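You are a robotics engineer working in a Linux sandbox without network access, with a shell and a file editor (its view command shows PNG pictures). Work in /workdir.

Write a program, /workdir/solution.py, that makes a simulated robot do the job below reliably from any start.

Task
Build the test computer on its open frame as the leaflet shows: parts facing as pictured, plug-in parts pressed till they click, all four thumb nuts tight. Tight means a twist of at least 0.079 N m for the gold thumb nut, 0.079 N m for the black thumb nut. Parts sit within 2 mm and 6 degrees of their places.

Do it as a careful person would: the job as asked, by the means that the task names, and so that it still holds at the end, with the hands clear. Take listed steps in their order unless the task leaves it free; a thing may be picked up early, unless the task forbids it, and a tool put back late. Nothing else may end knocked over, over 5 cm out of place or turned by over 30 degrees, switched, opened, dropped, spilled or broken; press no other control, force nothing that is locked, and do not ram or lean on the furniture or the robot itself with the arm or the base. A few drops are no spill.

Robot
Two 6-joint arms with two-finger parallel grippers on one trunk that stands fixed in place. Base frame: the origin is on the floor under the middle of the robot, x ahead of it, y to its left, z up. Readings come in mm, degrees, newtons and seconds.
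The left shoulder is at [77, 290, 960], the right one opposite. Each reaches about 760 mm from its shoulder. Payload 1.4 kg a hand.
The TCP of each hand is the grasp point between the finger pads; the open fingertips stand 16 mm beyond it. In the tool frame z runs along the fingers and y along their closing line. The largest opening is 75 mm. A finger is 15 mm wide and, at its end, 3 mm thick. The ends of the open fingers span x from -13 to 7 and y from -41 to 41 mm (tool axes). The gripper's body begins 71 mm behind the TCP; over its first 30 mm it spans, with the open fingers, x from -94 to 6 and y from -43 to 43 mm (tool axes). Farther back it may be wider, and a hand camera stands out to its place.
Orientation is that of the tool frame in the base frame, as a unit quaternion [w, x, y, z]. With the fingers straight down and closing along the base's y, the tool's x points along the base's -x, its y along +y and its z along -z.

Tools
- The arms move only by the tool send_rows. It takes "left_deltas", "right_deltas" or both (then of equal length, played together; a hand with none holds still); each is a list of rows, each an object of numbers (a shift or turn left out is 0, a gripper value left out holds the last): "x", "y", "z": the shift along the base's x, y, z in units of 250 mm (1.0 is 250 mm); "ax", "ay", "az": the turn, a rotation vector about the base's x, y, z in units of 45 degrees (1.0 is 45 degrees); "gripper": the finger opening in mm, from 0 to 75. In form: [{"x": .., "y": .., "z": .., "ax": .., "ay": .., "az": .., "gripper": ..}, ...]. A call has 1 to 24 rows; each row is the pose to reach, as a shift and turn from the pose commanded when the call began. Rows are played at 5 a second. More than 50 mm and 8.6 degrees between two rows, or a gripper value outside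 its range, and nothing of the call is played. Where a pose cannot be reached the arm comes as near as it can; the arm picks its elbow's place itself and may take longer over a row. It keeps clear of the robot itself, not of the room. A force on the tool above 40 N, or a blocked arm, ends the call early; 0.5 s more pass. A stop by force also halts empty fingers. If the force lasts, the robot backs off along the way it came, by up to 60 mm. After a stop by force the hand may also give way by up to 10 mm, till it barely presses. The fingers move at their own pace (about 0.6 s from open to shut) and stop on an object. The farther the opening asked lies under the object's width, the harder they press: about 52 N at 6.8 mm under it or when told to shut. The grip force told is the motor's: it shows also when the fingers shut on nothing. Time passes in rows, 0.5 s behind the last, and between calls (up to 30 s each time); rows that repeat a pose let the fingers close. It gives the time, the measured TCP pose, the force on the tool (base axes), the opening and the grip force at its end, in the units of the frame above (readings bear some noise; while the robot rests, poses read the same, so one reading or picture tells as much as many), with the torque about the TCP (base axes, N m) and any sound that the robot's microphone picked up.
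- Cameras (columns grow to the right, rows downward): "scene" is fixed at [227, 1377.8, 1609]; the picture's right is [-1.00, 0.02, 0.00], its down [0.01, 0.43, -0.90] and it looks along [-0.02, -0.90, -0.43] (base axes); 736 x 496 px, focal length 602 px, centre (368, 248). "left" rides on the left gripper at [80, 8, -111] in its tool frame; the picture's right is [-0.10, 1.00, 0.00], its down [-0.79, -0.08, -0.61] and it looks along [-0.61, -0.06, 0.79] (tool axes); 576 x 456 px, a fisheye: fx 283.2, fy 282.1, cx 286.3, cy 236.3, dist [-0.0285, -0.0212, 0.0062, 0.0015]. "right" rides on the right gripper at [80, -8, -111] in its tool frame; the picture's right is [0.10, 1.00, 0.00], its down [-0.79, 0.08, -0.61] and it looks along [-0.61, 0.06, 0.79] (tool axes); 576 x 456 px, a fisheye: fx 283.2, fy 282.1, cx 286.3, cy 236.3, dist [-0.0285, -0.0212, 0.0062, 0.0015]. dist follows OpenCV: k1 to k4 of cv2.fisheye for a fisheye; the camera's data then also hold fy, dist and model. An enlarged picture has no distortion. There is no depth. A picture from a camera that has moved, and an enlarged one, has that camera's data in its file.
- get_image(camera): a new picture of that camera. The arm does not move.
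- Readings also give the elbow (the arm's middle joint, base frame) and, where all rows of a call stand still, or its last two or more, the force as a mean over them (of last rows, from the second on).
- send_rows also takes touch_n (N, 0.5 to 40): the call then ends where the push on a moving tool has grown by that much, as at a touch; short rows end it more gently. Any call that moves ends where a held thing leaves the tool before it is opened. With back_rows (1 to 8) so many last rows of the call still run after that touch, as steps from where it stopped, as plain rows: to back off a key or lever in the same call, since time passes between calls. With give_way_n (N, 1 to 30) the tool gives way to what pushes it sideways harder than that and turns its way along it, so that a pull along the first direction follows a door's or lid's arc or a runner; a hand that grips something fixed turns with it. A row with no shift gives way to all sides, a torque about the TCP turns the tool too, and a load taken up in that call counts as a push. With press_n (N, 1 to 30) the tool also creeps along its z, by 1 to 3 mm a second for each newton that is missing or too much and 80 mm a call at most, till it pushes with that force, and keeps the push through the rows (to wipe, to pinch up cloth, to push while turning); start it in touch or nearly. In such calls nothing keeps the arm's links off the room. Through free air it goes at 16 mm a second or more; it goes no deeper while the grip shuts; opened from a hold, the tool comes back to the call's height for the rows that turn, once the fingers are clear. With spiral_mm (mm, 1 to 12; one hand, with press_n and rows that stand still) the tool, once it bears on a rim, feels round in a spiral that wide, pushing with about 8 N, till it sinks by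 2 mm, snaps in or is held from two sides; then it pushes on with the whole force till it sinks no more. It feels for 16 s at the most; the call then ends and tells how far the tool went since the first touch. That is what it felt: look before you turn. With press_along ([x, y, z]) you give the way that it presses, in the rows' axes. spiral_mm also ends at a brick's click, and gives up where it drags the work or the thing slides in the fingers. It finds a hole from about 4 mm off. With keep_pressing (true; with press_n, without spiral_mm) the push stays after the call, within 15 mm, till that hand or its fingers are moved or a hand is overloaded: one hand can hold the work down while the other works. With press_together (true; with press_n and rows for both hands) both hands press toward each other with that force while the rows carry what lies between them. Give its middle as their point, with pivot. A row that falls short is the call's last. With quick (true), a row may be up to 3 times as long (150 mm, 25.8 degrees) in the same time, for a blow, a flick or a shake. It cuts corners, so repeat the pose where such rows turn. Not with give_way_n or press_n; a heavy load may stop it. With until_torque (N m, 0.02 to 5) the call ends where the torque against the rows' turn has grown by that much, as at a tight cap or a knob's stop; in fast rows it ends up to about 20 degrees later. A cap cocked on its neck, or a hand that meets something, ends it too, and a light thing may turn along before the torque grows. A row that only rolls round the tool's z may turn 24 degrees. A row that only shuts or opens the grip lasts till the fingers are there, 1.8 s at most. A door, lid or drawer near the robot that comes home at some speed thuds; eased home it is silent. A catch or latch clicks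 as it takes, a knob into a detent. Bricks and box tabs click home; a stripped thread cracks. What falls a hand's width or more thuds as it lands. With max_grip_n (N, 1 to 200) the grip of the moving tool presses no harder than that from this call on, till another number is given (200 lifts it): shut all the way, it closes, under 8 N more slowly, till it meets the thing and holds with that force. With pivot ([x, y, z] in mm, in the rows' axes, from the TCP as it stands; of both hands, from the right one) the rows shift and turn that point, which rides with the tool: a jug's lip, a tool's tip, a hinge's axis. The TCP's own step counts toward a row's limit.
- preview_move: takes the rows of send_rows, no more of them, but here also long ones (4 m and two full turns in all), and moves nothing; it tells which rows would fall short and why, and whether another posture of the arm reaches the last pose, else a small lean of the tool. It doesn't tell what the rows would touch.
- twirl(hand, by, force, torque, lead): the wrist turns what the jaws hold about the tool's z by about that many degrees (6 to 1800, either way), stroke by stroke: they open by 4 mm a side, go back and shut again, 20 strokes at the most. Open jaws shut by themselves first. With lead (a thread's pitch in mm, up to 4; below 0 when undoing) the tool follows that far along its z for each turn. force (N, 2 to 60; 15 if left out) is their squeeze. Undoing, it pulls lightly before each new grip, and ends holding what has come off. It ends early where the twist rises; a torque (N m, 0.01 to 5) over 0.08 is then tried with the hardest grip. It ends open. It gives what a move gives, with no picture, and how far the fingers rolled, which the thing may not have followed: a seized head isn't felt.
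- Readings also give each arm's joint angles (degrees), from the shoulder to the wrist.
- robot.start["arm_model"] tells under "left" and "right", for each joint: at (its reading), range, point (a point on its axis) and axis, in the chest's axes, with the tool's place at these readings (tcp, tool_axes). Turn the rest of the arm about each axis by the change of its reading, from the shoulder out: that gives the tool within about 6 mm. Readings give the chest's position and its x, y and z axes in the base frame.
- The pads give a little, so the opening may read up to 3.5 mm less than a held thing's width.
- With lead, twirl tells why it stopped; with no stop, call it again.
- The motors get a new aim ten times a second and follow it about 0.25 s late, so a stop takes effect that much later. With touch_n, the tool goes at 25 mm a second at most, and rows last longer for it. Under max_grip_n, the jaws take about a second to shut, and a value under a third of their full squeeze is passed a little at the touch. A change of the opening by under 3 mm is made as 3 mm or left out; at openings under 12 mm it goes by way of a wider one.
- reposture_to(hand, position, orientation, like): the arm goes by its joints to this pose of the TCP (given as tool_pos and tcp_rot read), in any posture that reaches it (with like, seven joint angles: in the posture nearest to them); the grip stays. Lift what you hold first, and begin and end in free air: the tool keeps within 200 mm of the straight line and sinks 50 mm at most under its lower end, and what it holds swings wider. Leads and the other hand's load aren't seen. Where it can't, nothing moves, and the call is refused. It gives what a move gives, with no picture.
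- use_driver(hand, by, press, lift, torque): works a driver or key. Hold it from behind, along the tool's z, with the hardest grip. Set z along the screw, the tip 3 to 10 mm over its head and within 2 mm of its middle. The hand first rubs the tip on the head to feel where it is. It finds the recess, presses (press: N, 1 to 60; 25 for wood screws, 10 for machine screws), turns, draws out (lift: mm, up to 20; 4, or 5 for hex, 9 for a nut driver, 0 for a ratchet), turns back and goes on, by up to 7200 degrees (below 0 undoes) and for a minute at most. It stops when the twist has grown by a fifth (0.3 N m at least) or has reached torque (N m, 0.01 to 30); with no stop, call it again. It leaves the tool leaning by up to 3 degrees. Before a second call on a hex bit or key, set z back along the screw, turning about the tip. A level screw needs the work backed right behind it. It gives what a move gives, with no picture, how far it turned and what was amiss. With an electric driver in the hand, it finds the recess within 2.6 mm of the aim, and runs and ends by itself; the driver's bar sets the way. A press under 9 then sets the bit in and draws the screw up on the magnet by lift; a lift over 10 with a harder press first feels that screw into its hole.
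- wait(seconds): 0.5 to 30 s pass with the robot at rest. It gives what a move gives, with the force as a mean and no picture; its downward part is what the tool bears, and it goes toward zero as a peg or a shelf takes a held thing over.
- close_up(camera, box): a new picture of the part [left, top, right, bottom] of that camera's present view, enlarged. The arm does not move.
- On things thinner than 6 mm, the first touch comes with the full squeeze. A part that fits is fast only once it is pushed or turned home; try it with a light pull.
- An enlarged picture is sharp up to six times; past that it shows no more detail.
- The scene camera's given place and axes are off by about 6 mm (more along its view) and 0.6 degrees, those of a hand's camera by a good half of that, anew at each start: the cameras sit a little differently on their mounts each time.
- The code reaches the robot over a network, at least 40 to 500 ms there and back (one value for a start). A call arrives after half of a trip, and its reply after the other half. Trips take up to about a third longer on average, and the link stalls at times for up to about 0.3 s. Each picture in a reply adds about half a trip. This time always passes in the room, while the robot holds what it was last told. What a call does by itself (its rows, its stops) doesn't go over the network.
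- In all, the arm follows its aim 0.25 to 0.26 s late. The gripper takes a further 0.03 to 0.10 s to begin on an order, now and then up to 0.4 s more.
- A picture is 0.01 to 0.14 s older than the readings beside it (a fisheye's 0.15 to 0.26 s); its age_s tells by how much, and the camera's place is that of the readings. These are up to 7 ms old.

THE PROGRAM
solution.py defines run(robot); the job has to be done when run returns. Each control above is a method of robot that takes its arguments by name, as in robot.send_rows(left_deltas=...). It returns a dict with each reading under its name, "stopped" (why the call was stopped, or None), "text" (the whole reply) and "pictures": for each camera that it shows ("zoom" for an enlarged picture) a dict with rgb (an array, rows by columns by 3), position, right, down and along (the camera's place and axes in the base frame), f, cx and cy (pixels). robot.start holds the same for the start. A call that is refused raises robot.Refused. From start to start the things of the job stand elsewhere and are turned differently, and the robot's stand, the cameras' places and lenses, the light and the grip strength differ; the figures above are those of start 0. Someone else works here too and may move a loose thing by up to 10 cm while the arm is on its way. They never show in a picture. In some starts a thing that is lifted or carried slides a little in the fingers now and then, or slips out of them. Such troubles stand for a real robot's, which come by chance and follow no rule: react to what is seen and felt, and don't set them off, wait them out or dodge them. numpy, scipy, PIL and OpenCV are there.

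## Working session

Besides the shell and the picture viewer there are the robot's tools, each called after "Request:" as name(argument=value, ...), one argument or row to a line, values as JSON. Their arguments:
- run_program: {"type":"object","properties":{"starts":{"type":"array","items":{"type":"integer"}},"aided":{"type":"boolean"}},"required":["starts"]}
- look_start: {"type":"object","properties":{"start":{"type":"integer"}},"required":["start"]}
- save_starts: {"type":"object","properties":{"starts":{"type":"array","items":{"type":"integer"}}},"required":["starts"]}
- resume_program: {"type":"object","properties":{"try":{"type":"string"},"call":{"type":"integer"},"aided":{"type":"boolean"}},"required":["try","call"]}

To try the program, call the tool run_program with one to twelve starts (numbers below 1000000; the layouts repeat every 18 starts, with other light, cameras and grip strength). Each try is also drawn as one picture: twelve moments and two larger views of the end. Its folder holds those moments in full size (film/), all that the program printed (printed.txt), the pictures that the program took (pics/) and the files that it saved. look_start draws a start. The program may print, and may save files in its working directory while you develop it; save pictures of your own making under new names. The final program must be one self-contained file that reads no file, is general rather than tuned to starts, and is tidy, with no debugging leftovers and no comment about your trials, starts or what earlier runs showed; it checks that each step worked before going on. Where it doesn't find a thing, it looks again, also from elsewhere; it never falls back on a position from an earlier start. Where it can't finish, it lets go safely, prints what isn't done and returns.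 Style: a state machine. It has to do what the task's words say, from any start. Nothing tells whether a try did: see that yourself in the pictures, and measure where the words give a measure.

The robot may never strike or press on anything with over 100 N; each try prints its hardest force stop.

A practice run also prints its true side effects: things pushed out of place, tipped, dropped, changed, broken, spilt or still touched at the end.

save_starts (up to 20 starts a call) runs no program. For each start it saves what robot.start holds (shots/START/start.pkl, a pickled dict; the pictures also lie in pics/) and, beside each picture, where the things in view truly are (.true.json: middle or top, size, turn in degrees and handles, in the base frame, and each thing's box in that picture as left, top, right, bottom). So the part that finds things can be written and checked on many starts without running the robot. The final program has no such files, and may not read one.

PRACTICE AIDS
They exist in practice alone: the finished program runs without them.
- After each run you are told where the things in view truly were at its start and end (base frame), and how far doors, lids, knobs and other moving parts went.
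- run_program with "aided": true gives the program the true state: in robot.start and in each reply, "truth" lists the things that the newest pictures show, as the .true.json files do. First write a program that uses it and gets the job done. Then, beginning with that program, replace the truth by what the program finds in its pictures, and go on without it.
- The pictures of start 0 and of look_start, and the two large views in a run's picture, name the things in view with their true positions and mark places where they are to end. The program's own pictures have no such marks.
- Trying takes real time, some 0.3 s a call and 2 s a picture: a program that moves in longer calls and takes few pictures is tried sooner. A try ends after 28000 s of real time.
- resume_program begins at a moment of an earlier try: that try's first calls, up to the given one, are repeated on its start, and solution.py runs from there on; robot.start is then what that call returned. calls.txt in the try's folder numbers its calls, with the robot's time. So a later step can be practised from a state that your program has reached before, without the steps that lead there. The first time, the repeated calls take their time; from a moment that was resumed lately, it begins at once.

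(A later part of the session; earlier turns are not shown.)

```bash
cd /workdir && cat src/g_sight.py src/j_job.py
```

```text
# --------------------------------------------------------------------- scene

def in_holder(name, height=5.0, axes=None):
    return pose(np.add(RACK_AT, (*HOLDERS[name][:2], height)), axes)


STORED = [("mainboard", pose((0, 0, 21.6)), (1.5, 1.5, 0.3, 0.3, 0.3, 1.0)),
          ("processor", pose((-150, 60, 16)), (4, 4, 0.3, 0.5, 0.5, 7)),
          ("contact frame", pose((-150, -35, 16)), (8, 5, 1.5, 1, 8, 3)),
          ("memory", in_holder("near memory", 4, ry(3.4)), (0.5, 0.5, 0.5, 0.4, 3, 0.4)),
          ("memory", in_holder("far memory", 4, ry(-3.4)), (0.5, 0.5, 0.5, 0.4, 3, 0.4)),
          ("power module", in_holder("power", 4), (0.5, 0.5, 0.5, 2, 0.5, 0.7)),
          ("drive", in_holder("drive", 4), (0.5, 1.0, 0.5, 2, 0.5, 0.7)),
          ("card", in_holder("card", 4), (0.5, 1.0, 0.5, 3, 0.5, 0.5)),
          ("cooler", in_holder("cooler", 4), (1, 1, 0.5, 1, 1, 1)),
          ("fan", in_holder("fan", 44), (1, 1, 0.5, 1, 2, 1))]
LANDMARKS = (("mainboard",), ("memory", "power module", "drive", "card"))
LOOSE = ["frame", "heat sink", "gold nut", "gold nut", "button", "black nut", "black nut"]
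STILL, STANDING = np.zeros((6, 6)), variances((0.1, 0.1, 0.02, 0.02, 0.02, 0.05))
SETTLED, NUDGED = variances((0.8, 0.8, 0.1, 0.2, 0.2, 1.5)), variances((6.0, 6.0, 0.2, 0.1, 0.1, 4.0))
SLIDING, SLIPPED = variances((0.15, 0.05, 0.15, 0.08, 0.3, 0.08)), variances((5.0, 0.7, 5.0, 2.0, 14.0, 2.0))
UNSURE, TOPPLED = variances((1.5, 0.1, 1.5, 0.3, 1.5, 0.3)), variances((3.0, 3.0, 3.0, 6.0, 6.0, 5.0))
LYING, TILTED = np.array([1.0, 1.0, 0.3, 0.5, 0.5, 1.0]), np.array([1.0, 1.0, 4.0, 8.0, 8.0, 1.0])


def across_sight(view, point):
    return np.linalg.svd((point - view.eye[:3, 3])[None])[2][1:]


class Scene:
    """The bench and all that is on it, kept up to date from the hands' pictures."""

    def __init__(self, robot):
        self.belief = Belief()
        self.arms = [Arm(robot, side, self.belief) for side in ("left", "right")]
        common = np.zeros((6, len(self.belief.covariance)))
        for arm in self.arms:
            common[:, arm.calibration.slot][:, Calibration.STAND] = lever(pose((500, 0, BENCH_TOP)), arm.chain.base).T
        self.belief.covariance += common.T @ variances((40, 40, 8, 0.7, 0.7, 2.5)) @ common
        self.kinds = catalogue()
        self.mat = mat_model()
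        self.bench = Thing("bench", Kind(joined([(self.mat, pose()), *trays()]), MAT, 0.0), self.belief)
        stocks = [[(self.kinds[name].shape, stored) for name, stored, _ in STORED if name in names] for names in LANDMARKS]
        self.landmarks = [Thing("tray", Kind(joined([tray, *stock]), TRAY, 0.0), self.belief) for tray, stock in zip(trays(), stocks)]
        self.fingers = Thing("fingers", Kind(hand_shape(75.0), FINGER, 0.0), self.belief)
        self.things = [Thing(name, self.kinds[name], self.belief) for name in [entry[0] for entry in STORED] + LOOSE]
        self.computer = self.named("frame")[0]

    def named(self, name):
        return [thing for thing in self.things if thing.name == name]

    def placed(self):
        return [thing for thing in self.things if thing.local is not None]

    def is_loose(self, thing):
        """Whether a thing is out of the places in the trays."""
        return not any(name == thing.name and norm((self.bench.pose @ stored - thing.pose)[:3, 3]) < 25 for name, stored, _ in STORED)

    def scenery(self, *without):
        """Shapes and poses of all that a camera may see."""
        hands = [(hand_shape(round(arm.opening, 1)), arm.tool) for arm in self.arms if self.fingers not in without]
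        if any(thing in self.landmarks for thing in without):
            return [(self.mat, self.bench.pose), *hands]
        return [(thing.shape, thing.pose) for thing in [self.bench, *self.placed()]
                if thing.local is not None and thing not in without] + hands

    # ---- measuring

    def match(self, arm, view, thing, change=STILL):
        """Fits a thing to a picture, as widely as the doubt about it and a change since the last look ask."""
        view.eye = arm.eye
        middle, radius = thing.middle, min(thing.shape.radius, 150.0)
        own = thing.rows(middle)[:, thing.slot]
        rows = thing.rows(middle) - arm.calibration.eye_rows(arm.posture, middle)
        sight = middle - view.eye[:3, 3]
        noise = variances([0.08] * 3 + [math.degrees(0.08 / radius)] * 3) + own @ change @ own.T
        noise[:3, :3] += np.outer(sight, sight) * (0.14 / radius + 1.0 / radius ** 2) ** 2
        match = Match([view], thing.shape, thing.pose, self.belief.doubt(rows) + noise, self.scenery(thing)).solve()
        match.rows, match.change, match.colours = rows, change, match.colouring()
        match.quality = math.sqrt(match.support * match.colours) * (match.count >= 8)
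        match.good = match.quality >= np.interp(match.doubt, (1.0, 4.0), (0.3, 0.42)) and match.surprise < 7.0
        return match

    def adopt(self, thing, match):
        self.belief.loosen(thing, match.change)
        self.belief.learn(match.rows, match.prior, match.twist, match.covariance)

    def measure(self, arm, view, thing, change=STILL, upset=None, least=0.0):
        """Measures a thing that may have moved a little or, if that fits clearly better, a good deal."""
        match = self.match(arm, view, thing, change)
        if upset is not None and (match.quality < 0.62 or match.surprise > 4.0):
            wide = self.match(arm, view, thing, upset)
            match = wide if wide.good and (wide.quality > match.quality + 0.06 or not match.good) else match
        good = match.good and match.quality >= least
        trace("measure", thing.name + "*" * (match.change is upset), match, good, view, self)
        if good and not (thing.hand is arm and thing.seen and match.moved < 0.1):
            self.adopt(thing, match)
            view.eye, thing.seen = arm.eye, True
        return good

    def exposure(self, view, thing, frame=None):
        """The share of a thing that is in a picture and not hidden."""
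        points = apply(thing.pose if frame is None else frame, thing.shape.edges.mean(1)[::len(thing.shape.edges) // 60 + 1])
        reach = np.linalg.norm(points - view.eye[:3, 3], axis=1)
        depth = cast(self.scenery(thing), view.eye[:3, 3], unit(points - view.eye[:3, 3]))[0]
        return np.mean(view.shows(view.project(points)) & (depth > reach - 5))

    def zoom(self, arm, points, margin=10.0):
        """An enlarged picture of some points and their surroundings."""
        lens = arm.lens
        lens.eye = arm.eye
        pixels = lens.project(np.asarray(points))
        low, high = pixels.min(0), pixels.max(0)
        least = max(48.0 * (lens.rays((low + high) / 2) @ lens.eye[:3, 2]) ** 2, 16.0)
        half = min(max((high - low).max() / 2 + margin / lens.grain(np.mean(points, axis=0)), least), 200.0)
        middle = np.clip((low + high) / 2, half + 1, lens.size - half - 1)
        return self.picture(arm, [*(middle - half), *(middle + half)])

    def picture(self, arm, box=None):
        """A new picture, with its exposure and tint set by what is known to be in it."""
        view = arm.picture(box)
        if arm.oriented:
            pixels = np.stack(np.meshgrid(*(np.linspace(4, size - 5, 24) for size in view.size)), -1).reshape(-1, 2)
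            _, colour, normal, _ = cast(self.scenery(), view.eye[:3, 3], view.rays(pixels))
            expected, seen = shaded(colour, normal), sample(view.blurred(1.5), pixels)
            good = ~np.isnan(expected[:, 0]) & (likeness(seen, expected) > 0.25) & view.shows(pixels)
            if good.sum() > 40:
                view.rgb, view.blurs = view.rgb * np.float32(np.median((expected[good] + 5) / (seen[good] + 5), axis=0)), {}
        return view

    def look_at(self, arm, thing, change=STILL, upset=None, least=0.0):
        """Measures a thing in an enlarged picture."""
        doubt = self.belief.doubt(thing.rows(thing.middle) - arm.calibration.eye_rows(arm.posture, thing.middle)) + change
        margin = (8.0 if upset is None else 14.0) + min(1.5 * math.sqrt(np.trace(doubt[:3, :3])), 30.0)
        return self.measure(arm, self.zoom(arm, apply(thing.pose, thing.shape.corners), margin), thing, change, upset, least)

    # ---- getting to know the cameras and the bench

    def calibrate(self, arm):
        """Learns from the fingers how the camera sits, and from the mat how it tints."""
        view = arm.picture()
        pixels = np.stack(np.meshgrid(*(np.arange(0, size, 4) for size in view.size)), -1).reshape(-1, 2)
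        colours = sample(view.rgb, pixels[view.rays(pixels)[:, 2] < -0.5])
        mat = colours[likeness(colours, np.array(MAT, float)) > 0.5]
        if len(mat) > 200:
            arm.gain = arm.gain * MAT / np.median(mat, axis=0)
        self.fingers.shape = hand_shape(round(arm.opening, 1))
        self.fingers.put(pose(), STILL, arm)
        tips = [(x, y * (arm.opening / 2 + 10), z) for x, z in ((7, TIP), (-30, -20)) for y in (-1, 1)]
        return self.measure(arm, self.zoom(arm, apply(arm.tool, tips)), self.fingers)

    def orient(self, arm):
        """Finds the trays in an arm's first pictures, with the help of the parts stored on them."""
        view = arm.picture()
        if self.bench.local is None:
            arm.oriented = any(self.try_bench(arm, view, pixel) for pixel in self.spots(view, self.kinds["mainboard"], None))
            for thing, (_, stored, spread) in zip(self.things, STORED if arm.oriented else ()):
                thing.put(self.bench.pose @ stored, variances(spread))
            return
        for tray in sorted(self.landmarks, key=lambda tray: view.grain(tray.middle)):
            view.eye = arm.eye
            if self.exposure(view, tray) > 0.75 and view.grain(tray.middle) < 1.7:
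                arm.oriented |= self.look_at(arm, tray, least=0.55)

    def try_bench(self, arm, view, pixel):
        """Takes a green patch for the mainboard on its tray, and sees whether that fits."""
        stored, before = STORED[0][1], self.belief.covariance.copy()
        point = view.on_level(pixel, BENCH_TOP + stored[2, 3])
        for thing in (self.bench, *self.landmarks):
            thing.put(pose(point - stored[:3, 3]), STILL)
        self.belief.tie(across_sight(view, point) @ arm.calibration.eye_rows(arm.posture, point)[:3], np.eye(2) * 20.0 ** 2)
        if not self.look_at(arm, self.landmarks[0], least=0.58):
            self.bench.local, self.belief.covariance = None, before
            return False
        offset = arm.calibration.values[:3] * (1, 1, 0)
        for thing in (self.bench, *self.landmarks):
            thing.local = shifted(thing.local, -offset)
        for each in self.arms:
            each.calibration.values[:3] -= offset
        return True

    # ---- finding things

    def ground(self, view):
        """For a grid of pixels: the colours expected, and where nothing new can be made out."""
        grid = np.stack(np.meshgrid(*(np.arange(0, size, 2) for size in view.size)), -1)
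        x, y, _ = np.moveaxis(apply(inverse(self.bench.pose), view.on_level(grid, BENCH_TOP + 20)), -1, 0)
        inside = (x > BENCH_X[0] - 60) & (x < 330) & (y > BENCH_Y[0] - 50) & (y < BENCH_Y[1] + 30) & view.shows(grid)
        expected = np.full((*inside.shape, 3), np.nan)
        _, colour, normal, _ = cast(self.scenery(), view.eye[:3, 3], view.rays(grid[inside]))
        expected[inside] = shaded(colour, normal)
        return expected

    def spots(self, view, kind, expected):
        """Pixels where a patch of the kind's colour shows that nothing known accounts for."""
        seen = view.blurred(0.7)[::2, ::2]
        like = likeness(seen, kind.mark)
        if expected is not None and kind.shape.radius < 20:
            like = np.maximum(like, likeness(seen, 0.75 * kind.mark + 0.25 * expected))
        mask = like > 0.4
        if expected is not None:
            known = np.isnan(expected[..., 0]) | (likeness(np.nan_to_num(expected), kind.mark) > 0.4)
            mask &= (like > likeness(seen, expected)) & ~known
        size = 1 + 2 * (kind.shape.radius > 40)
        mask = cv2.morphologyEx(mask.astype(np.uint8), cv2.MORPH_OPEN, np.ones((2, 2) if size == 1 else (size, size)))
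        mask = cv2.morphologyEx(mask, cv2.MORPH_CLOSE, np.ones((size, size)))
        _, _, stats, centres = cv2.connectedComponentsWithStats(mask)
        found = []
        for cells, pixel in zip(stats[1:, cv2.CC_STAT_AREA], 2 * centres[1:]):
            area = cells * (2 * view.grain(view.on_level(pixel, BENCH_TOP + 10))) ** 2
            if 0.1 * kind.patch < area < 6 * kind.shape.radius ** 2 and view.rays(pixel)[2] < -0.25:
                found.append((abs(math.log(area / kind.patch)), pixel))
        return [pixel for _, pixel in sorted(found, key=lambda entry: entry[0])[:4]]

    def support(self, point):
        """Height of what lies under a point."""
        fixed = [(thing.shape, thing.pose) for thing in (self.bench, self.computer) if thing.local is not None]
        offsets = np.array([(0, 0, 0), (4, 0, 0), (-4, 0, 0), (0, 4, 0), (0, -4, 0)])
        drops = [cast(fixed, np.r_[point[:2], BENCH_TOP + 300] + offset, -UP[None])[0][0] for offset in offsets]
        return BENCH_TOP + 300 - min(np.median(drops), 300.0)

    def guesses(self, view, thing, ray):
        """Rated resting poses that put the thing's coloured patch on a ray: the best ones, and the best on each side."""
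        kind, origin, others = thing.kind, view.eye[:3, 3], self.scenery(thing)
        random = np.random.default_rng(0)
        jitter = random.normal(size=(48, 6)) * (*[0.1 * kind.shape.radius + 0.5] * 2, 0, 0, 0, 8)
        rated = []
        for rank, rest in enumerate(kind.rests):
            height = apply(rest, kind.mark_at)[2]
            floor = self.support(origin + ray * (BENCH_TOP + height - origin[2]) / ray[2])
            point = origin + ray * (floor + height - origin[2]) / ray[2]
            for yaw in range(0, 360 // kind.repeats if abs(rest[2, 2]) > 0.99 else 360, 30):
                frame = pose(axes=rz(yaw)) @ rest
                frame = shifted(frame, point - apply(frame, kind.mark_at))
                frames = twisted(frame, apply(frame, kind.shape.middle), jitter)
                scores = Pattern(view, kind.shape, frame, others).rate(frames)
                rated.append((scores.max() * (1.0 if rank == 0 else 0.96), frames[scores.argmax()], rank))
        rated.sort(key=lambda entry: -entry[0])
        ranks = [rank for *_, rank in rated]
        return [entry[:2] for k, entry in enumerate(rated) if k < 3 or ranks[:k].count(ranks[k]) < 1 + (len(kind.rests) < 4)]

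    def try_pose(self, arm, view, thing, frame, spread):
        """Fits a thing from a guess that was read off this picture. Gives the fit and the belief that goes with it."""
        before = self.belief.covariance.copy()
        thing.put(frame, variances(spread * (80, 80, 1, 1, 1, 10)))
        rows = thing.rows(thing.middle) - arm.calibration.eye_rows(arm.posture, thing.middle)
        self.belief.tie(across_sight(view, thing.middle) @ rows[:3], np.eye(2) * (0.06 * thing.shape.radius + 0.6) ** 2)
        match = self.match(arm, view, thing)
        match.belief, self.belief.covariance, thing.local = self.belief.covariance, before, None
        return match

    def identify(self, arm, view, thing, pixel):
        """Looks whether a coloured patch is the thing, and how it lies."""
        ray = view.rays(pixel)
        guesses = self.guesses(view, thing, ray)
        if guesses[0][0] < 0.25:
            return False
        if thing.shape.radius < 90 * view.grain(guesses[0][1][:3, 3]):
            view = self.zoom(arm, apply(guesses[0][1], thing.shape.corners), 0.5 * thing.shape.radius)
            guesses = self.guesses(view, thing, ray)
            if guesses[0][0] < 0.35:
                return False
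        spread = TILTED if 30 < thing.shape.radius < 120 else LYING
        best = max((self.try_pose(arm, view, thing, frame, spread) for _, frame in guesses[:8]),
                   key=lambda match: match.quality + 0.03 * (lean(match.frame) < 30))
        good = best.quality >= (0.56 if thing.shape.radius < 20 else 0.52) and self.exposure(view, thing, best.frame) > 0.65
        trace("identify", thing.name, best, good, view, self)
        if good:
            self.belief.covariance, thing.local, thing.hand, thing.seen = best.belief, best.guess, None, True
            self.adopt(thing, best)
        return good

    def plainly_shown(self, view, thing):
        return view.grain(thing.middle) < 0.25 + 0.1 * min(thing.shape.radius, 14.0) and self.exposure(view, thing) > 0.7

    def looks_right(self, view, thing):
        """Whether the colours in a wide picture are much as the thing should make them."""
        jitter = np.random.default_rng(0).normal(size=(60, 6)) * (2.5, 2.5, 0.5, 0, 0, 1)
        pattern = Pattern(view, thing.shape, thing.pose, self.scenery(thing))
        return pattern.rate(twisted(thing.pose, thing.middle, jitter)).max() > 0.42

    def scan(self, arm):
        """Takes a wide picture, checks what is known against it and looks in it for what is missing."""
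        view = self.picture(arm)
        things = sorted(self.things, key=lambda thing: -thing.shape.radius)
        for thing in things:
            if thing.local is not None and thing.hand is None and self.plainly_shown(view, thing):
                if not (thing.seen and self.looks_right(view, thing)):
                    if not self.look_at(arm, thing, SETTLED if thing.seen else STILL, NUDGED if thing.seen else None, 0.38):
                        thing.forget()
                    view.eye = arm.eye
        expected = None
        for thing in things:
            if thing.local is None:
                expected = self.ground(view) if expected is None else expected
                if any(self.identify(arm, view, thing, pixel) for pixel in self.spots(view, thing.kind, expected)):
                    expected, view.eye = None, arm.eye


# ------------------------------------------------------------------- the job

class Job:
    """The build as a state machine. Each state is a method that gives the name of the next one."""

    PATIENCE = 8

    def __init__(self, robot):
        self.robot, self.scene = robot, Scene(robot)
        self.skills = Skills(self.scene)
        self.planner, self.arms = self.skills.planner, self.scene.arms
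        self.steps = seats(self.scene.computer)
        self.goal = self.thing = self.move = self.hand = self.berth = self.failed = None
        self.pulls, self.lookouts, self.coaxings, self.start_afresh = 8, -1, 0, False
        self.state, self.troubles, self.searches, self.shunned = "survey", 0, 0, []

    def advance(self):
        try:
            self.state = getattr(self, self.state)()
        except (Trouble, self.robot.Refused) as trouble:
            print(f"Trouble in '{self.state}': {trouble}")
            self.troubles, self.failed = self.troubles + 1, self.state
            self.state = None if self.state == "finish" else "recover" if self.troubles < self.PATIENCE else "finish"

    def survey(self):
        for arm in self.arms:
            self.skills.park(arm)
        for arm, outlook in itertools.product(self.arms, OUTLOOKS):
            self.skills.look_from(arm, outlook, first=True)
        return "choose"

    def choose(self):
        """Takes up the next step of the leaflet, once the frame stands within easy reach."""
        if not self.steps:
            return "finish"
        self.goal = self.steps[0]
        if self.scene.computer.local is None or (self.searches < 3 and self.strays()):
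            return "search"
        if self.lookouts < 2 * len(NOOKS) - 1 and len(self.scene.placed()) < len(self.scene.things):
            return "search"
        if self.start_afresh and any(arm.load for arm in self.arms):
            self.goal = Aside(None)
            return self.decide([])
        self.start_afresh = False
        if self.pulls:
            return "arrange"
        if self.goal.started:
            return "tighten"
        things = [thing for thing in self.scene.named(self.goal.name) if thing.local is not None]
        return self.decide(things) if things else "search"

    def strays(self):
        """Where things were last that have since gone missing."""
        return [thing.last for thing in self.scene.things if thing.local is None and thing.last is not None]

    def decide(self, things):
        """Plans for the one of some things that is easiest to bring to the goal."""
        held = [arm.load for arm in self.arms if arm.load is not None]
        moves = [(self.planner.plan(thing, self.goal, self.shunned), thing) for thing in held or things]
        self.move, self.thing = min(moves, key=lambda entry: entry[0].cost if entry[0] else np.inf)
        trace("choose", self.thing.name, *((self.move.action, self.move.arm.side, self.move.cost, self.move.opening, (self.move.place @ self.move.grasp)[:3, 2], self.move.place[:3, 3]) if self.move else ()))
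        return self.move.action if self.move else "coax"

    def arrange(self):
        """Clears the way for the frame and plans the next pull at it."""
        computer = self.scene.computer
        self.berth = self.planner.berth() if self.berth is None else self.berth
        lane = self.planner.lane(self.berth, 22.0)
        things = [thing for thing in self.scene.placed() if thing is not computer and self.scene.is_loose(thing)
                  and lane.distance(apply(thing.pose, thing.shape.corners)).min() <= (-22.0 if thing.shape.radius > 40 else 0.0)]
        if self.planner.remoteness(computer.pose, self.berth) > (25.0 if self.berth[0, 3] < 460 else 12.0) or any(arm.load for arm in self.arms):
            if things or any(arm.load for arm in self.arms):
                self.goal = Aside(Relief([(lane, pose()), *self.planner.reserved()]))
                return self.decide(things)
            self.move = self.planner.pull(self.berth)
            trace("pull", gap(computer.pose, self.berth), *((self.move.arm.side, self.move.shift, self.move.grasp[:3, 3]) if self.move else ()))
            if self.move is not None:
                self.pulls -= 1
                return "draw"
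        self.pulls = 0
        return "choose"

    def draw(self):
        self.skills.draw(self.move)
        return "choose"

    def search(self):
        """Looks round for what is missing: first where a thing was last, then from another place each time."""
        self.searches += 1
        if self.searches > 44:
            raise Trouble(f"no {self.goal.name} is to be seen")
        if self.strays() and self.searches % 12 in (1, 2):
            self.skills.look_over(self.strays()[0], (0, 50, -50)[self.searches % 3])
        else:
            self.lookouts += 1
            rounds, k = divmod(self.lookouts // 2, len(NOOKS + OUTLOOKS))
            (x, y, z), yaw, pitch = (NOOKS + OUTLOOKS)[k]
            self.skills.look_from(self.arms[self.lookouts % 2], ((x, y - 25 * (rounds % 3), z), yaw + 15 * (rounds % 3), pitch))
        return "choose"

    def coax(self):
        """Plans for a thing that no grasp fits."""
        self.coaxings += 1
        self.move = Coaxer(self.planner).plan(self.thing) if self.thing.hand is None and self.coaxings < 25 else None
        if self.move is None:
            raise Trouble(f"the {self.thing.name} cannot be got hold of")
        trace("coax", self.thing.name, self.move.action, self.move.arm.side, self.move.cost, self.move.opening, self.move.shift, self.move.place[:3, 3])
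        return self.move.action

    def drag(self):
        self.skills.drag(self.move, self.thing)
        return "choose"

    def tip_up(self):
        self.skills.tip_up(self.move, self.thing)
        return "choose"

    def pick(self):
        self.skills.pick(self.move, self.thing)
        return "choose"

    def put_down(self):
        self.skills.put_down(self.move)
        return "choose"

    def hand_over(self):
        self.skills.hand_over(self.move, self.thing)
        return "choose"

    def deliver(self):
        if isinstance(self.goal, Aside):
            return "put_down"
        self.goal.local, self.hand = inverse(self.scene.computer.pose) @ self.move.place, self.move.arm
        if self.goal.screwed:
            self.skills.fasten(self.move, self.goal)
            return "tighten"
        self.goal.presses = 0
        self.skills.fit(self.move, self.goal)
        return "check"

    def tighten(self):
        self.hand = self.skills.tighten(self.thing, self.goal)
        return "check"

    def check(self):
        """A part is done when it is seen in its place and, if it is to, has clicked or got tight."""
        seat = self.goal
        across, height = self.skills.inspect(self.hand, self.thing, seat)
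        in_socket = across < 3.0 and height < seat.rim + 1.0
        if seat.plugged and in_socket and (not seat.fast and seat.presses < 3 or height > 2.2 and seat.presses < 1):
            return "press"
        if not seat.fast and (across > 2.0 or height > 2.0):
            if across == np.inf:
                self.thing.forget()
            raise Trouble(f"the {self.thing.name} does not sit right")
        if seat.plugged and not seat.fast:
            print(f"Not sure: the {seat.name} is down in its socket, but no click was heard")
        self.skills.join(self.thing, seat)
        self.steps.pop(0)
        self.troubles, self.searches, self.coaxings, self.shunned = 0, 0, 0, []
        return "choose"

    def press(self):
        self.hand = self.skills.press(self.thing, self.goal)
        self.goal.presses += 1
        return "check"

    def recover(self):
        """Gets the hands clear and has the next try go another way."""
        if self.move is not None and self.failed in ("pick", "hand_over", "draw"):
            self.shunned.append((self.move.arm, self.move.grasp))
        for arm in self.arms:
            self.skills.get_clear(arm)
        self.start_afresh = self.troubles % 2 == 0
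        return "choose"

    def finish(self):
        for step in self.steps:
            print(f"Not done: the {step.name}")
        for arm in self.arms:
            self.skills.park(arm)


def run(robot):
    job = Job(robot)
    while job.state is not None:
        job.advance()
```

```bash
cd /workdir && sed -n 1,330p src/i_skills.py
```

```text
# ---------------------------------------------------------------------- goals

class Seat:
    """Where a part belongs. rim: how far above it the part meets its socket. early: how far above it to let go."""

    good_enough = 10.0

    def __init__(self, computer, name, local, rim, forces=(5,), early=0.0):
        self.computer, self.name, self.local, self.rim, self.forces, self.early = computer, name, local, rim, forces, early
        self.screwed, self.plugged = "nut" in name, len(forces) > 1
        self.started, self.fast, self.presses = False, False, 0

    def poses(self, kind):
        count = 24 if kind.repeats > 4 else kind.repeats
        return np.array([self.computer.pose @ self.local @ pose(axes=rz(360 * k / count)) for k in range(count)])

    def options(self, planner, thing, grasps):
        """The poses that count as seated, with the cost and finger room for each arm and grasp."""
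        places = self.poses(thing.kind)
        released = np.array([raised(place, 3.5 if self.screwed else self.early) for place in places])
        relief = planner.relief(thing, extra=[(thing.shape, released[0])])
        costs, rooms = planner.standing_costs(grasps, released, relief, 3.0, 2.0)
        if self.screwed:
            turning = np.maximum.accumulate([np.roll(costs, steps, axis=0) for steps in range(7)])
            costs = np.minimum(turning[6], turning[3] + 8.0)
        return places, costs, rooms


class Aside:
    """Any free place on the bench outside a banned region."""

    good_enough = 40.0

    def __init__(self, banned):
        self.banned = banned

    def options(self, planner, thing, grasps):
        relief = planner.relief(thing)
        places = planner.bench_places(thing.kind, relief, thing.kind.stands[0], self.banned)
        costs, rooms = planner.taking_costs(grasps, places, relief, relief)
        return places, costs + 6.0 * (places[:, 2, 2] < 0.9)[:, None, None], rooms


def seats(computer):
    """The leaflet's steps in their order."""
    def on_board(x, y, z):
        return pose(np.add(BOARD_ON_FRAME, (x, y, z)))

    x, y = CPU_AT
    firm = (6, 12, 18, 23, 27)
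    steps = [("mainboard", on_board(0, 0, 0), 9.3),
             *(("gold nut", on_board(-HOLE_SPREAD, side * HOLE_SPREAD, 0), 7.7, (), 8.5) for side in (1, -1)),
             ("processor", on_board(x, y, 3.8), 2.0),
             ("contact frame", on_board(x, y, 5.9), 13.7),
             ("heat sink", on_board(-13, 53, 1), 3.8, firm),
             *(("black nut", on_board(x, y + side * STUD_SPREAD, 12.9), 6.7, (), 6.5) for side in (1, -1)),
             ("power module", on_board(-4, -76, 1), 9.9, firm),
             *(("memory", on_board(slot, 0, 1), 5.9, firm) for slot in (-44, -63)),
             ("cooler", on_board(x, y, 7.6), 5.3, firm),
             ("fan", on_board(x + CRADLE_AT[0], y, 7.6 + CRADLE_AT[2] + 40), 18.0, (), 10.0),
             ("button", pose((-62, -99, PLATE_TOP)), 5.2, firm),
             ("drive", pose((35, -101, PLATE_TOP + 1)), 21.0, firm),
             ("card", on_board(16, 76, 1), 9.3, firm)]
    return [Seat(computer, *step) for step in steps]


# --------------------------------------------------------------------- skills

OUTLOOKS = (((400, 430, 1000), 10, 5), ((400, 150, 1000), -20, 5), ((500, 130, 990), -25, 20), ((520, 380, 990), -15, 20))
NOOKS = (((370, 300, 950), 0, -12), ((600, 220, 935), -10, 30), ((370, 150, 945), -45, -8), ((570, 70, 935), -30, 30),
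         ((400, 400, 945), 45, 0), ((600, 400, 935), 10, 30))


def settled(kind, frame, floor):
    """The resting pose into which a thing falls from a pose close to it."""
    best = None
    for rest, k in itertools.product(kind.rests, range(kind.repeats)):
        rest = rest @ pose(axes=rz(360 * k / kind.repeats))
        swing = frame[:3, :3] @ rest[:3, :3].T
        if best is None or swing[2, 2] > best[0]:
            best = swing[2, 2], pose(axes=rz(heading(swing))) @ rest
    lowest = kind.shape.corners[apply(frame, kind.shape.corners)[:, 2].argmin()]
    return shifted(best[1], np.r_[(apply(frame, lowest) - apply(best[1], lowest))[:2], floor])


class Skills:
    """What the hands can do, each with a check that it worked."""

    def __init__(self, scene):
        self.scene, self.planner, self.arms = scene, Planner(scene), scene.arms

    # ---- moving and looking

    def other(self, arm):
        return self.arms[arm is self.arms[0]]

    def travel(self, arm, q):
        arm.watching = False
        if self.scene.bench.local is None or not arm.oriented:
            arm.follow([q])
        else:
            arm.follow(self.planner.way(arm, q), 40.0 if arm.load is None else 30.0)

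    def go(self, arm, tool):
        self.travel(arm, within_range(arm.calibration.exact(tool)))

    def park(self, arm):
        if np.abs(arm.goal - arm.resting).max() > 1.0:
            self.travel(arm, arm.resting)

    def make_way(self, arm):
        """Sends the other arm out of the way."""
        self.park(self.other(arm))

    def look_from(self, arm, outlook, first=False):
        (x, y, z), yaw, pitch = outlook
        mirror = arm.chain.mirror
        self.make_way(arm)
        self.travel(arm, arm.chain.joints(pose((x, y * mirror, z), hand_axes(yaw * mirror, pitch))))
        if arm.load is None and arm.opening < 70:
            arm.grip(75)
        if not arm.oriented:
            self.scene.calibrate(arm)
        if first:
            self.scene.orient(arm)
        if arm.oriented:
            self.scene.scan(arm)

    def look_over(self, point, swing=0.0):
        """Scans the surroundings of a point with the nearer hand."""
        arm = min(self.arms, key=lambda arm: norm((point - arm.chain.base)[:2]))
        way = (point - arm.chain.base) * (1, 1, 0)
        x, y, _ = arm.chain.base + unit(way) * np.clip(norm(way), 330, 500)
        yaw, pitch = math.degrees(math.atan2(way[1], way[0])) + swing, np.interp(norm(way), (420, 600), (5, 22))
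        self.look_from(arm, ((max(x, 330), y * arm.chain.mirror, BENCH_TOP + 195), yaw * arm.chain.mirror, pitch))

    def get_clear(self, arm):
        """Brings a hand up out of whatever it was at, and finds out whether it still holds its load."""
        if arm.load is not None:
            arm.grip(0)
            if arm.opening < arm.load.width - 4.5:
                self.lose(arm)
        if arm.load is None and 3 < arm.opening < 70:
            arm.grip(arm.opening + 5)
        if arm.tool[2, 3] < BENCH_TOP + 185:
            self.withdraw(arm, 45.0)

    # ---- taking and leaving

    def pick(self, move, thing):
        """Takes a thing up, unless it turns out to lie otherwise than planned."""
        arm, planner = move.arm, self.planner
        self.make_way(arm)
        arm.grip(move.opening)
        self.go(arm, thing.pose @ move.grasp @ backed(STAND_OFF))
        if not self.find_again(arm, thing):
            return
        grasp = one_grasp(thing.kind, move.grasp, move.width)
        costs, rooms = planner.standing_costs(grasp, thing.pose[None], planner.relief(thing), steep=0.0)
        if not np.isfinite(costs[0, self.arms.index(arm), 0]):
            return
        if abs(move.width + 2 * Relief.GAPS[rooms[0, 0]] - move.opening) > 1:
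            arm.grip(move.width + 2 * Relief.GAPS[rooms[0, 0]])
        self.close_on(arm, thing, move.grasp, move.width)
        arm.slide(raised(arm.tool, 35.0), 8.0)
        self.check_hold(arm)

    def headroom(self, thing, grasp):
        """How far to raise a grasp so that the fingers are over the thing."""
        tips = apply(thing.pose @ grasp, (0, 0, TIP))
        return max(apply(thing.pose, thing.shape.corners)[:, 2].max() - tips[2] + 18.0, 35.0)

    def close_on(self, arm, thing, grasp, width):
        """Brings the open fingers round a thing and takes it."""
        before, near = (thing.pose @ grasp @ backed(distance) for distance in (32.0, 12.0))
        arm.follow(arm.line(arm.tool, before) + arm.line(before, near), 12.0)
        self.pinch(arm, thing, grasp, width, -10.0 * near[:3, 2])
        held = inverse(thing.pose) @ arm.tool
        square = turn(np.degrees(np.cross(held[:3, 1], grasp[:3, 1]))) if thing.kind.repeats <= 4 else np.eye(3)
        held = pose(held[:3, 3] + grasp[:3, 1] * ((grasp[:3, 3] - held[:3, 3]) @ grasp[:3, 1]), square @ held[:3, :3])
        thing.put(inverse(held), variances((1.1, 0.4, 1.0, 1.0, 1.5, 1.0)), arm)
        arm.load, thing.width = thing, width

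    def pinch(self, arm, thing, grasp, width, back):
        depth = min(1.0, 0.06 * np.ptp(thing.shape.corners, axis=0).min() + 0.3)
        for attempt in range(7):
            arm.approach(thing.pose @ grasp, back)
            if attempt == 0 and not self.scene.look_at(arm, thing, STILL, SLIPPED if thing.hand else NUDGED):
                raise Trouble(f"the {thing.name} is not between the fingers")
            miss = (inverse(thing.pose @ grasp) @ arm.tool)[:3, 3]
            trace("close_on miss", miss)
            if np.all(np.abs(miss) < np.array([1.5, 1.5, depth]) * (1 + 0.15 * attempt)):
                break
        arm.grip(0)
        trace("gripped", arm.opening, width)
        if not -4.0 < arm.opening - width < 2.5:
            arm.grip(width + 12)
            raise Trouble(f"the fingers shut to {arm.opening:.0f} mm on the {thing.name}")

    def check_hold(self, arm):
        thing = arm.load
        if arm.opening < thing.width - 4.5:
            raise Trouble(f"the {thing.name} slipped out of the fingers")

    def lose(self, arm):
        arm.load.forget()
        arm.load = None

    def let_go(self, arm, opening, spread=(1.0, 1.0, 1.0, 1.5, 1.5, 2.0)):
        thing, place = arm.load, arm.load.pose
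        arm.grip(opening)
        thing.put(place, variances(spread))
        arm.load = None

    def put_down(self, move):
        arm, thing = move.arm, move.arm.load
        self.make_way(arm)
        self.go(arm, raised(move.place, 22.0) @ inverse(thing.local))
        self.check_hold(arm)
        self.scene.look_at(arm, thing, SLIDING, SLIPPED)
        arm.approach(raised(move.place, 4.0) @ inverse(thing.local), 10.0 * UP)
        arm.slide(raised(move.place, -2.5) @ inverse(thing.local), 2.5)
        self.ease(arm)
        self.let_go(arm, move.opening)
        thing.local = settled(thing.kind, thing.local, apply(move.place, thing.shape.corners)[:, 2].min())
        arm.slide(raised(arm.tool @ backed(STAND_OFF), 3.0), 8.0)

    def hand_over(self, move, thing):
        giver, taker, scene = thing.hand, move.arm, self.scene
        self.make_way(giver)
        self.go(giver, move.place @ inverse(thing.local))
        self.check_hold(giver)
        scene.look_at(giver, thing, SLIDING, SLIPPED)
        taker.grip(move.opening)
        self.go(taker, thing.pose @ move.grasp @ backed(STAND_OFF))
        if not scene.look_at(taker, thing, UNSURE, SLIPPED):
            raise Trouble(f"the {taker.side} hand does not see the {thing.name} in the other one")
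        width = thing.width
        self.close_on(taker, thing, move.grasp, move.width)
        giver.load = None
        taker.slide(taker.tool)
        giver.grip(width + 14)
        giver.slide(giver.tool @ backed(STAND_OFF), 10.0)
        self.park(giver)
        self.check_hold(taker)

    def draw(self, move):
        """Draws the frame along by one of its studs, taking some of its weight."""
        arm, scene, frame = move.arm, self.scene, self.scene.computer
        self.make_way(arm)
        self.go(arm, raised(frame.pose @ move.grasp, 35.0))
        if not scene.look_at(arm, frame, STANDING, NUDGED):
            frame.forget()
            raise Trouble("the frame is not where it was")
        arm.grip(move.opening)
        arm.slide(raised(frame.pose @ move.grasp, 12.0))
        self.pinch(arm, frame, move.grasp, move.width, 10.0 * UP)
        start, tips = arm.tool, (0, 0, TIP - 4)
        with contextlib.suppress(Trouble):
            arm.haul(arm.line(start, shifted(start, move.shift)), 10.0 * unit(move.shift) + 8.0 * UP, tips)
        trace("drawn", move.shift, apply(arm.tool, tips) - apply(start, tips), gap(start, arm.tool), arm.force, arm.opening)
        arm.push(arm.tool, np.zeros(3), tips)
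        shift = (apply(arm.tool, tips) - apply(start, tips)) * (1, 1, 0)
        stud = min(STUDS, key=lambda stud: norm(move.grasp[:2, 3] - stud))
        frame.put(self.planner.towed(frame.pose, stud, shift)[-1], variances((6, 6, 0.2, 0.1, 0.1, 5)))
        arm.grip(move.opening)
        self.withdraw(arm, 60.0)
        arm.grip(75)
        if not scene.measure(arm, scene.picture(arm), frame):
            frame.forget()

    def drag(self, move, thing):
        """Slides a thing along under the fingertips."""
        arm, tips, force = move.arm, np.array([0.0, 0.0, TIP]), 4.0 if thing.shape.radius < 20 else 6.0
        self.make_way(arm)
        arm.grip(move.opening)
        self.go(arm, raised(thing.pose @ move.grasp, 30.0))
        if not self.find_again(arm, thing):
            return
        self.settle(arm, lambda: raised(thing.pose @ move.grasp, 4.0), 10.0 * UP)
        arm.slide(raised(thing.pose @ move.grasp, -1.0), 2.5)
        arm.push(arm.tool, -force * UP, tips)
        start, end = arm.tool, move.place @ move.grasp
        end[2, 3] = start[2, 3]
        arm.haul(arm.line(start, end), force * (0.45 * unit(move.shift) - UP), tips)
        trace("dragged", move.shift, apply(arm.tool, tips) - apply(start, tips), arm.force)
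        arm.push(arm.tool, np.zeros(3), tips)
        self.withdraw(arm, 45.0)
        thing.put(move.place, variances((8, 8, 1.0, 1.5, 1.5, 10)))
        if not self.scene.look_at(arm, thing, least=0.47):
            thing.forget()

    def tip_up(self, move, thing):
        """Pushes the flat fan against a tray's edge and rolls it up on end over that edge."""
        arm, wall, tips = move.arm, move.place, np.array([0.0, 0.0, TIP])
        tools, forces = tipping_path(move.grasp)
        self.make_way(arm)
        arm.grip(move.opening)
        self.go(arm, raised(wall @ shifted(tools[0], (-22, 0, 0)), 40.0))
        if not self.find_again(arm, thing):
            return
        outermost = apply(inverse(wall) @ thing.pose, thing.shape.corners)[:, 0].min()
        arm.approach(wall @ shifted(tools[0], (outermost + 76.0, 0, 0)), 25.0 * UP)
        tools, forces = wall @ tools, forces @ wall[:3, :3].T
        arm.haul(arm.line(arm.tool, tools[0]), 0.5 * forces[0], tips)
        arm.push(tools[0], forces[0], tips)
        trace("against", (inverse(tools[0]) @ arm.tool)[:3, 3], arm.force)
        arm.haul([arm.calibration.exact(tool) for tool in tools], forces, tips)
        trace("tipped", (inverse(tools[-1]) @ arm.tool)[:3, 3], arm.force)
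        arm.push(arm.tool, np.zeros(3), tips)
        self.withdraw(arm, 45.0)
        arm.grip(75)
        thing.put(wall @ pose((8.5, 0, 40), rz(0 if thing.pose[2, 0] > 0 else 180)), variances((3, 5, 2, 3, 5, 4), wall[:3, :3]))
        if not self.scene.look_at(arm, thing, least=0.47):
            thing.forget()

    def find_again(self, arm, thing):
        """Whether a thing on the bench still lies much as it did."""
        before = thing.pose
        if not self.scene.look_at(arm, thing, SETTLED, NUDGED, 0.38):
            thing.forget()
        return thing.local is not None and gap(before, thing.pose)[0] < 15

    def ease(self, arm):
        arm.push(arm.tool, -2.0 * UP, apply(arm.load.local, arm.load.shape.middle), 3)

    def withdraw(self, arm, height=40.0):
        arm.slide(raised(arm.tool, height), 8.0)
```

```bash
cd /workdir && sed -n 331,620p src/i_skills.py
```

```text
    # ---- fitting

    def place(self, seat):
        return self.scene.computer.pose @ seat.local

    def miss(self, thing, seat):
        """The largest sideways error at the lower corners of a part, and their least and greatest height."""
        feet = thing.shape.corners[thing.shape.corners[:, 2] < thing.shape.low[2] + 0.5]
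        if thing.kind.repeats > 4:
            feet = feet.mean(0, keepdims=True)
        errors = apply(inverse(self.place(seat)) @ thing.pose, feet) - feet
        return errors[np.hypot(errors[:, 0], errors[:, 1]).argmax(), :2], np.array([errors[:, 2].min(), errors[:, 2].max()])

    def sight_in(self, arm, thing, seat):
        """Measures a part and the computer in one picture, and again from the side if the other hand is watching."""
        scene, found, seen = self.scene, False, False
        for eye in (arm, self.other(arm))[:1 + self.other(arm).watching]:
            points = apply(thing.pose, thing.shape.corners)
            points = np.vstack([points[points[:, 2] < points[:, 2].min() + 70], self.place(seat)[:3, 3]])
            view = scene.zoom(eye, points, 22.0) if thing.shape.radius < 100 or eye is not arm else scene.picture(eye)
            found |= scene.measure(eye, view, scene.computer, STANDING, NUDGED)
            changes = (STANDING, TOPPLED) if thing.hand is None else (SLIDING if eye is arm else UNSURE, SLIPPED)
            seen |= scene.measure(eye, view, thing, *changes)
        if not found:
            scene.computer.forget()
            raise Trouble("the computer is not where it was")
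        return seen

    def call_witness(self, thing):
        """Has the idle hand come and watch a held part from the side."""
        arm = self.other(thing.hand)
        path = None if arm.watching else self.planner.vantage(arm, thing)
        trace("witness", path and path[-1])
        if path is not None:
            if arm.opening < 70:
                arm.grip(75)
            arm.follow(path)
            arm.watching = True

    def watch(self, arm, thing, seat):
        self.check_hold(arm)
        if not self.sight_in(arm, thing, seat):
            raise Trouble(f"the {thing.name} is not seen in the fingers")

    def hover(self, arm, thing, seat):
        """Brings a held part just over its socket."""
        for attempt in range(4):
            arm.approach(raised(self.place(seat), seat.rim + 2.8) @ inverse(thing.local), 10.0 * UP)
            if attempt == 0:
                self.watch(arm, thing, seat)
            across, heights = self.miss(thing, seat)
            trace("hover", across, heights.min(), heights.max(), arm.goal - arm.posture.q)
            if norm(across) < 1.0 + 0.2 * attempt:
                return

    def lower(self, arm, thing, seat, height):
        """Aims a held part at a height over its place."""
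        arm.slide(raised(self.place(seat), height) @ inverse(thing.local), 2.5)
        trace("lower", *self.miss(thing, seat), arm.force, arm.heard)

    def bear_down(self, arm, thing, seat, force):
        """Presses a held part straight down where it stands."""
        arm.push(arm.tool, -force * UP, apply(thing.local, (0, 0, thing.shape.low[2])))
        trace("bear", force, *self.miss(thing, seat), arm.force, arm.heard)

    def inside(self, thing, seat):
        across, heights = self.miss(thing, seat)
        if seat.rim < 3.0:
            return norm(across) < 1.2 and heights.max() < seat.rim + 0.3
        return norm(across) < 2.2 and heights.max() < seat.rim - min(2.0, 0.35 * seat.rim)

    def carry_to(self, arm, thing, seat):
        self.make_way(arm)
        self.go(arm, raised(self.place(seat), seat.rim + 16.0) @ inverse(thing.local))
        self.check_hold(arm)
        if thing.width < 18 and thing.shape.radius > 25:
            self.call_witness(thing)
        self.watch(arm, thing, seat)

    def feel_in(self, arm, thing, seat, radius):
        """Lowers a held part into its socket, feeling round for it if it lands on the rim."""
        self.hover(arm, thing, seat)
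        self.lower(arm, thing, seat, seat.rim - 3.0)
        if not self.inside(thing, seat):
            self.bear_down(arm, thing, seat, 4.0)
        if not self.inside(thing, seat):
            foot = apply(thing.local, (0, 0, thing.shape.low[2]))
            arm.stir(raised(self.place(seat), seat.rim - 1.0) @ inverse(thing.local), radius, 4.0, foot)
            trace("stir", *self.miss(thing, seat), arm.force, arm.heard)

    def look_in_touch(self, arm, thing, seat):
        self.call_witness(thing)
        arm.calibration.wander(20.0)
        self.watch(arm, thing, seat)
        arm.calibration.wander(20.0)
        trace("in touch", *self.miss(thing, seat))

    def insert(self, arm, thing, seat, radius):
        """One try at setting a held part into its socket and pressing it home. Gives whether it is in."""
        self.feel_in(arm, thing, seat, radius)
        if not self.inside(thing, seat) and not arm.clicks:
            self.look_in_touch(arm, thing, seat)
        across, heights = self.miss(thing, seat)
        if self.inside(thing, seat):
            self.lower(arm, thing, seat, seat.early - 1.5)
        elif not (seat.plugged and norm(across) < 1.3 and heights.max() < seat.rim - 0.5):
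            return arm.clicks > 0
        limit = arm.strength(arm.posture.q, thing.local[:3, 3])
        for force in np.unique(np.minimum(seat.forces, limit)):
            if not arm.clicks:
                self.bear_down(arm, thing, seat, force)
        self.ease(arm)
        if heights.max() > seat.rim - 2.5 and seat.plugged and not arm.clicks:
            self.look_in_touch(arm, thing, seat)
            return self.inside(thing, seat)
        return True

    def fit(self, move, seat):
        """Sets a held part into its place, presses it till it clicks if it is to, and lets go of it."""
        arm, thing = move.arm, move.arm.load
        self.carry_to(arm, thing, seat)
        arm.clicks = 0
        if not any(self.insert(arm, thing, seat, radius) for radius in (1.5, 2.0, 2.0, 2.5, 3.0)):
            raise Trouble(f"the {thing.name} does not go into its place")
        seat.fast = seat.plugged and arm.clicks > 0
        self.let_go(arm, move.opening)
        self.expect(thing, seat)
        self.withdraw(arm, self.headroom(thing, inverse(thing.pose) @ arm.tool))

    def expect(self, thing, seat):
        """Takes a part that has been let go of to be in its socket."""
        height = 0.3 * seat.rim * (seat.plugged and not seat.fast)
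        thing.put_on(self.scene.computer, raised(seat.local, height), variances((0.4, 0.4, 1.0 + 0.5 * height, 1.0, 1.0, 0.7)))

    def press(self, thing, seat):
        """Sets a part that stands in its socket upright under the fingertips, and presses it until it clicks."""
        arm, touch, opening = self.planner.prod(thing, seat.presses)
        self.make_way(arm)
        self.go(arm, raised(thing.pose @ touch, 25.0))
        self.sight_in(arm, thing, seat)
        arm.grip(opening)
        upright, tips = self.place(seat) @ touch, apply(inverse(touch), thing.kind.crown)
        sway = apply(thing.pose - self.place(seat), thing.kind.crown)
        way = -unit(upright[:3, :3] @ touch[:3, :3].T @ thing.kind.crown)
        self.settle(arm, lambda: raised(shifted(upright, sway), 3.0), 8.0 * UP)
        arm.clicks = 0
        arm.slide(raised(shifted(upright, sway), -1.0), 2.5)
        limit = arm.strength(arm.posture.q, tips)
        with contextlib.suppress(Trouble):
            arm.push(arm.tool, -5.0 * UP, tips)
            arm.haul(arm.line(arm.tool, raised(upright, (arm.tool - upright)[2, 3])), 5.0 * way, tips)
            for force in np.unique(np.minimum((14, 21, 27, 31, 35), limit)):
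                if not arm.clicks:
                    arm.push(raised(upright, (arm.tool - upright)[2, 3]), force * way, tips)
                    trace("press", force, (arm.tool - upright)[:3, 3], turn_of(arm.tool @ inverse(upright)), arm.force, arm.heard)
            if not arm.clicks and seat.presses > 0:
                arm.push(arm.tool, min(46.0, 2.2 * limit) * way, tips, 2)
            elif not arm.clicks and limit < 30:
                arm.lean_on(way, tips)
        seat.fast |= arm.clicks > 0
        arm.push(arm.tool, np.zeros(3), tips, 3)
        self.expect(thing, seat)
        self.withdraw(arm, 25.0)
        return arm

    def settle(self, arm, target, back):
        """Comes to a pose again and again until the hand is close to it."""
        for attempt in range(4):
            arm.approach(target(), back)
            if norm((arm.tool - target())[:2, 3]) < 1.2 + 0.3 * attempt:
                return

    # ---- thumb nuts

    def orbit(self, arm, tool, middle, relief, elbow):
        """How far a hand can go round a vertical axis from a pose: clockwise (below zero) and the other way."""
        angles = np.arange(-240, 241, 10)
        tools = np.array([turned_about(tool, middle, rz(angle)) for angle in angles])
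        q = arm.calibration.roughly(tools)
        free = (leeway(q) > 3) & np.isfinite(self.planner.reach_costs(arm, tools)) & (q[:, 2] > elbow)
        free &= (relief.room(tools, np.full(len(tools), 15.0)) >= 0) & (np.abs(q[:, 5] - q[24, 5]) < np.abs(angles) + 60)
        return angles[(angles <= 0) & ~free].max(initial=-250) + 10, angles[(angles >= 0) & ~free].min(initial=250) - 10

    def start_nut(self, arm, thing, seat):
        """Gets a held nut onto its stud and turns it until it holds against a light pull."""
        for radius in (1.5, 2.0, 2.0, 2.5, 3.0):
            self.feel_in(arm, thing, seat, radius)
            start, middle = arm.tool, thing.pose[:3, 3]
            angle = np.clip(self.orbit(arm, raised(start, 6.0), middle, self.planner.relief(), 25)[0], -120, -40)
            arm.spin(start, angle, 7.0, -4.0 * UP, middle)
            low = self.miss(thing, seat)[1].max()
            arm.push(arm.tool, 6.5 * UP, np.zeros(3))
            high = self.miss(thing, seat)[1].max()
            trace("start nut", angle, low, high, arm.force, arm.opening)
            self.check_hold(arm)
            if high < low + 4.5:
                return
            self.withdraw(arm, 12.0)
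            arm.spin(arm.tool, -angle, 12.0)
        raise Trouble(f"the {thing.name} does not catch its thread")

    def strokes(self, arm, thing, seat):
        """The worth of the handiest stroke round a nut's place, the hand's pose at its end and its angle."""
        middle, relief, options = self.place(seat)[:3, 3], self.planner.relief(thing), []
        way = middle - arm.chain.base
        for pitch, swing in itertools.product((0, 10, 20, 30, 40), (0, 45, -45)):
            axes = hand_axes(math.degrees(math.atan2(way[1], way[0])) + swing, pitch)
            tool = pose(middle + UP * (seat.early + 3.0 + 0.06 * pitch) - axes[:, 2] * (TIP - 3.0), axes)
            first, last = self.orbit(arm, tool, middle, relief, 38)
            options.append((last - first - 1.5 * pitch - 200 * (last - first < 40), turned_about(tool, middle, rz(first)), last - first))
        return max(options, key=lambda option: option[0])

    def fasten(self, move, seat):
        """Starts a held nut on its stud and lets go of it."""
        arm, thing = move.arm, move.arm.load
        self.carry_to(arm, thing, seat)
        self.start_nut(arm, thing, seat)
        seat.started = True
        self.ease(arm)
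        self.let_go(arm, 21.0)
        self.withdraw(arm, 18.0)

    def tighten(self, thing, seat):
        """Turns a started nut stroke by stroke until the wrist feels it tight."""
        def worth(option):
            return option[1] + 90 * (gap(option[0].tool, thing.pose)[0] < 60)

        thing.put_on(self.scene.computer, raised(seat.local, 3.0), variances((0.3, 0.3, 2.0, 0.5, 0.5, 1.0)))
        arm, _, end, angle = max(((arm, *self.strokes(arm, thing, seat)) for arm in self.arms), key=worth)
        trace("strokes", arm.side, end[2, 2], angle)
        if angle < 30:
            raise Trouble(f"no hand can go round the {thing.name}")
        end = self.stand_round(arm, thing, seat, end)
        middle, hard = self.place(seat)[:3, 3], 0
        for _ in range(math.ceil(3400 / angle)):
            arm.spin(end, angle, 22.0, middle=middle, opening=21.0)
            arm.spin(turned_about(end, middle, rz(angle)), -angle, 18.0, middle=middle, opening=0.0)
            lag, torque = arm.chain.mirror * (arm.posture.q[5] - arm.aim[5]), -arm.moment @ arm.tool[:3, 2]
            trace("stroke", lag, torque, arm.opening, (arm.tool - end)[:3, 3], arm.heard)
            if arm.opening < 10.0:
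                seat.started = False
                thing.forget()
                raise Trouble(f"the {thing.name} has left its stud")
            hard = hard + 1 if lag > 1.15 or lag > 0.8 and torque > 0.1 else 0
            if hard == 2:
                seat.fast = True
                arm.grip(21.0)
                self.expect(thing, seat)
                self.withdraw(arm, 25.0)
                return arm
        raise Trouble(f"the {thing.name} does not get tight")

    def stand_round(self, arm, thing, seat, tool):
        """Brings the open fingers round a nut on its stud."""
        local = inverse(self.place(seat)) @ tool
        if gap(arm.tool, thing.pose)[0] < 60:
            arm.follow([arm.calibration.exact(raised(tool, 18.0))])
        else:
            self.make_way(arm)
            self.go(arm, raised(tool, 30.0))
            self.sight_in(arm, thing, seat)
        tool = self.place(seat) @ local
        if abs(arm.opening - 21.0) > 3:
            arm.grip(21.0)
        arm.approach(raised(tool, 9.0), 9.0 * UP)
        arm.slide(tool, 3.0)
        return tool

    def inspect(self, arm, thing, seat):
        """Looks at a part that has been let go of. Gives its sideways error and its height over its place."""
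        arm.grip(75)
        if not self.sight_in(arm, thing, seat):
            return np.inf, np.inf
        across, heights = self.miss(thing, seat)
        trace("inspect", across, heights.min(), heights.max())
        return norm(across), heights.max()

    def join(self, thing, seat):
        """Makes a fitted part one with the computer."""
        computer = self.scene.computer
        computer.shape = joined([(computer.shape, pose()), (thing.shape, seat.local)])
        computer.kind = Kind(computer.shape, GREEN, 0.0, rests=[pose()])
        self.scene.things.remove(thing)
        thing.local = None
```

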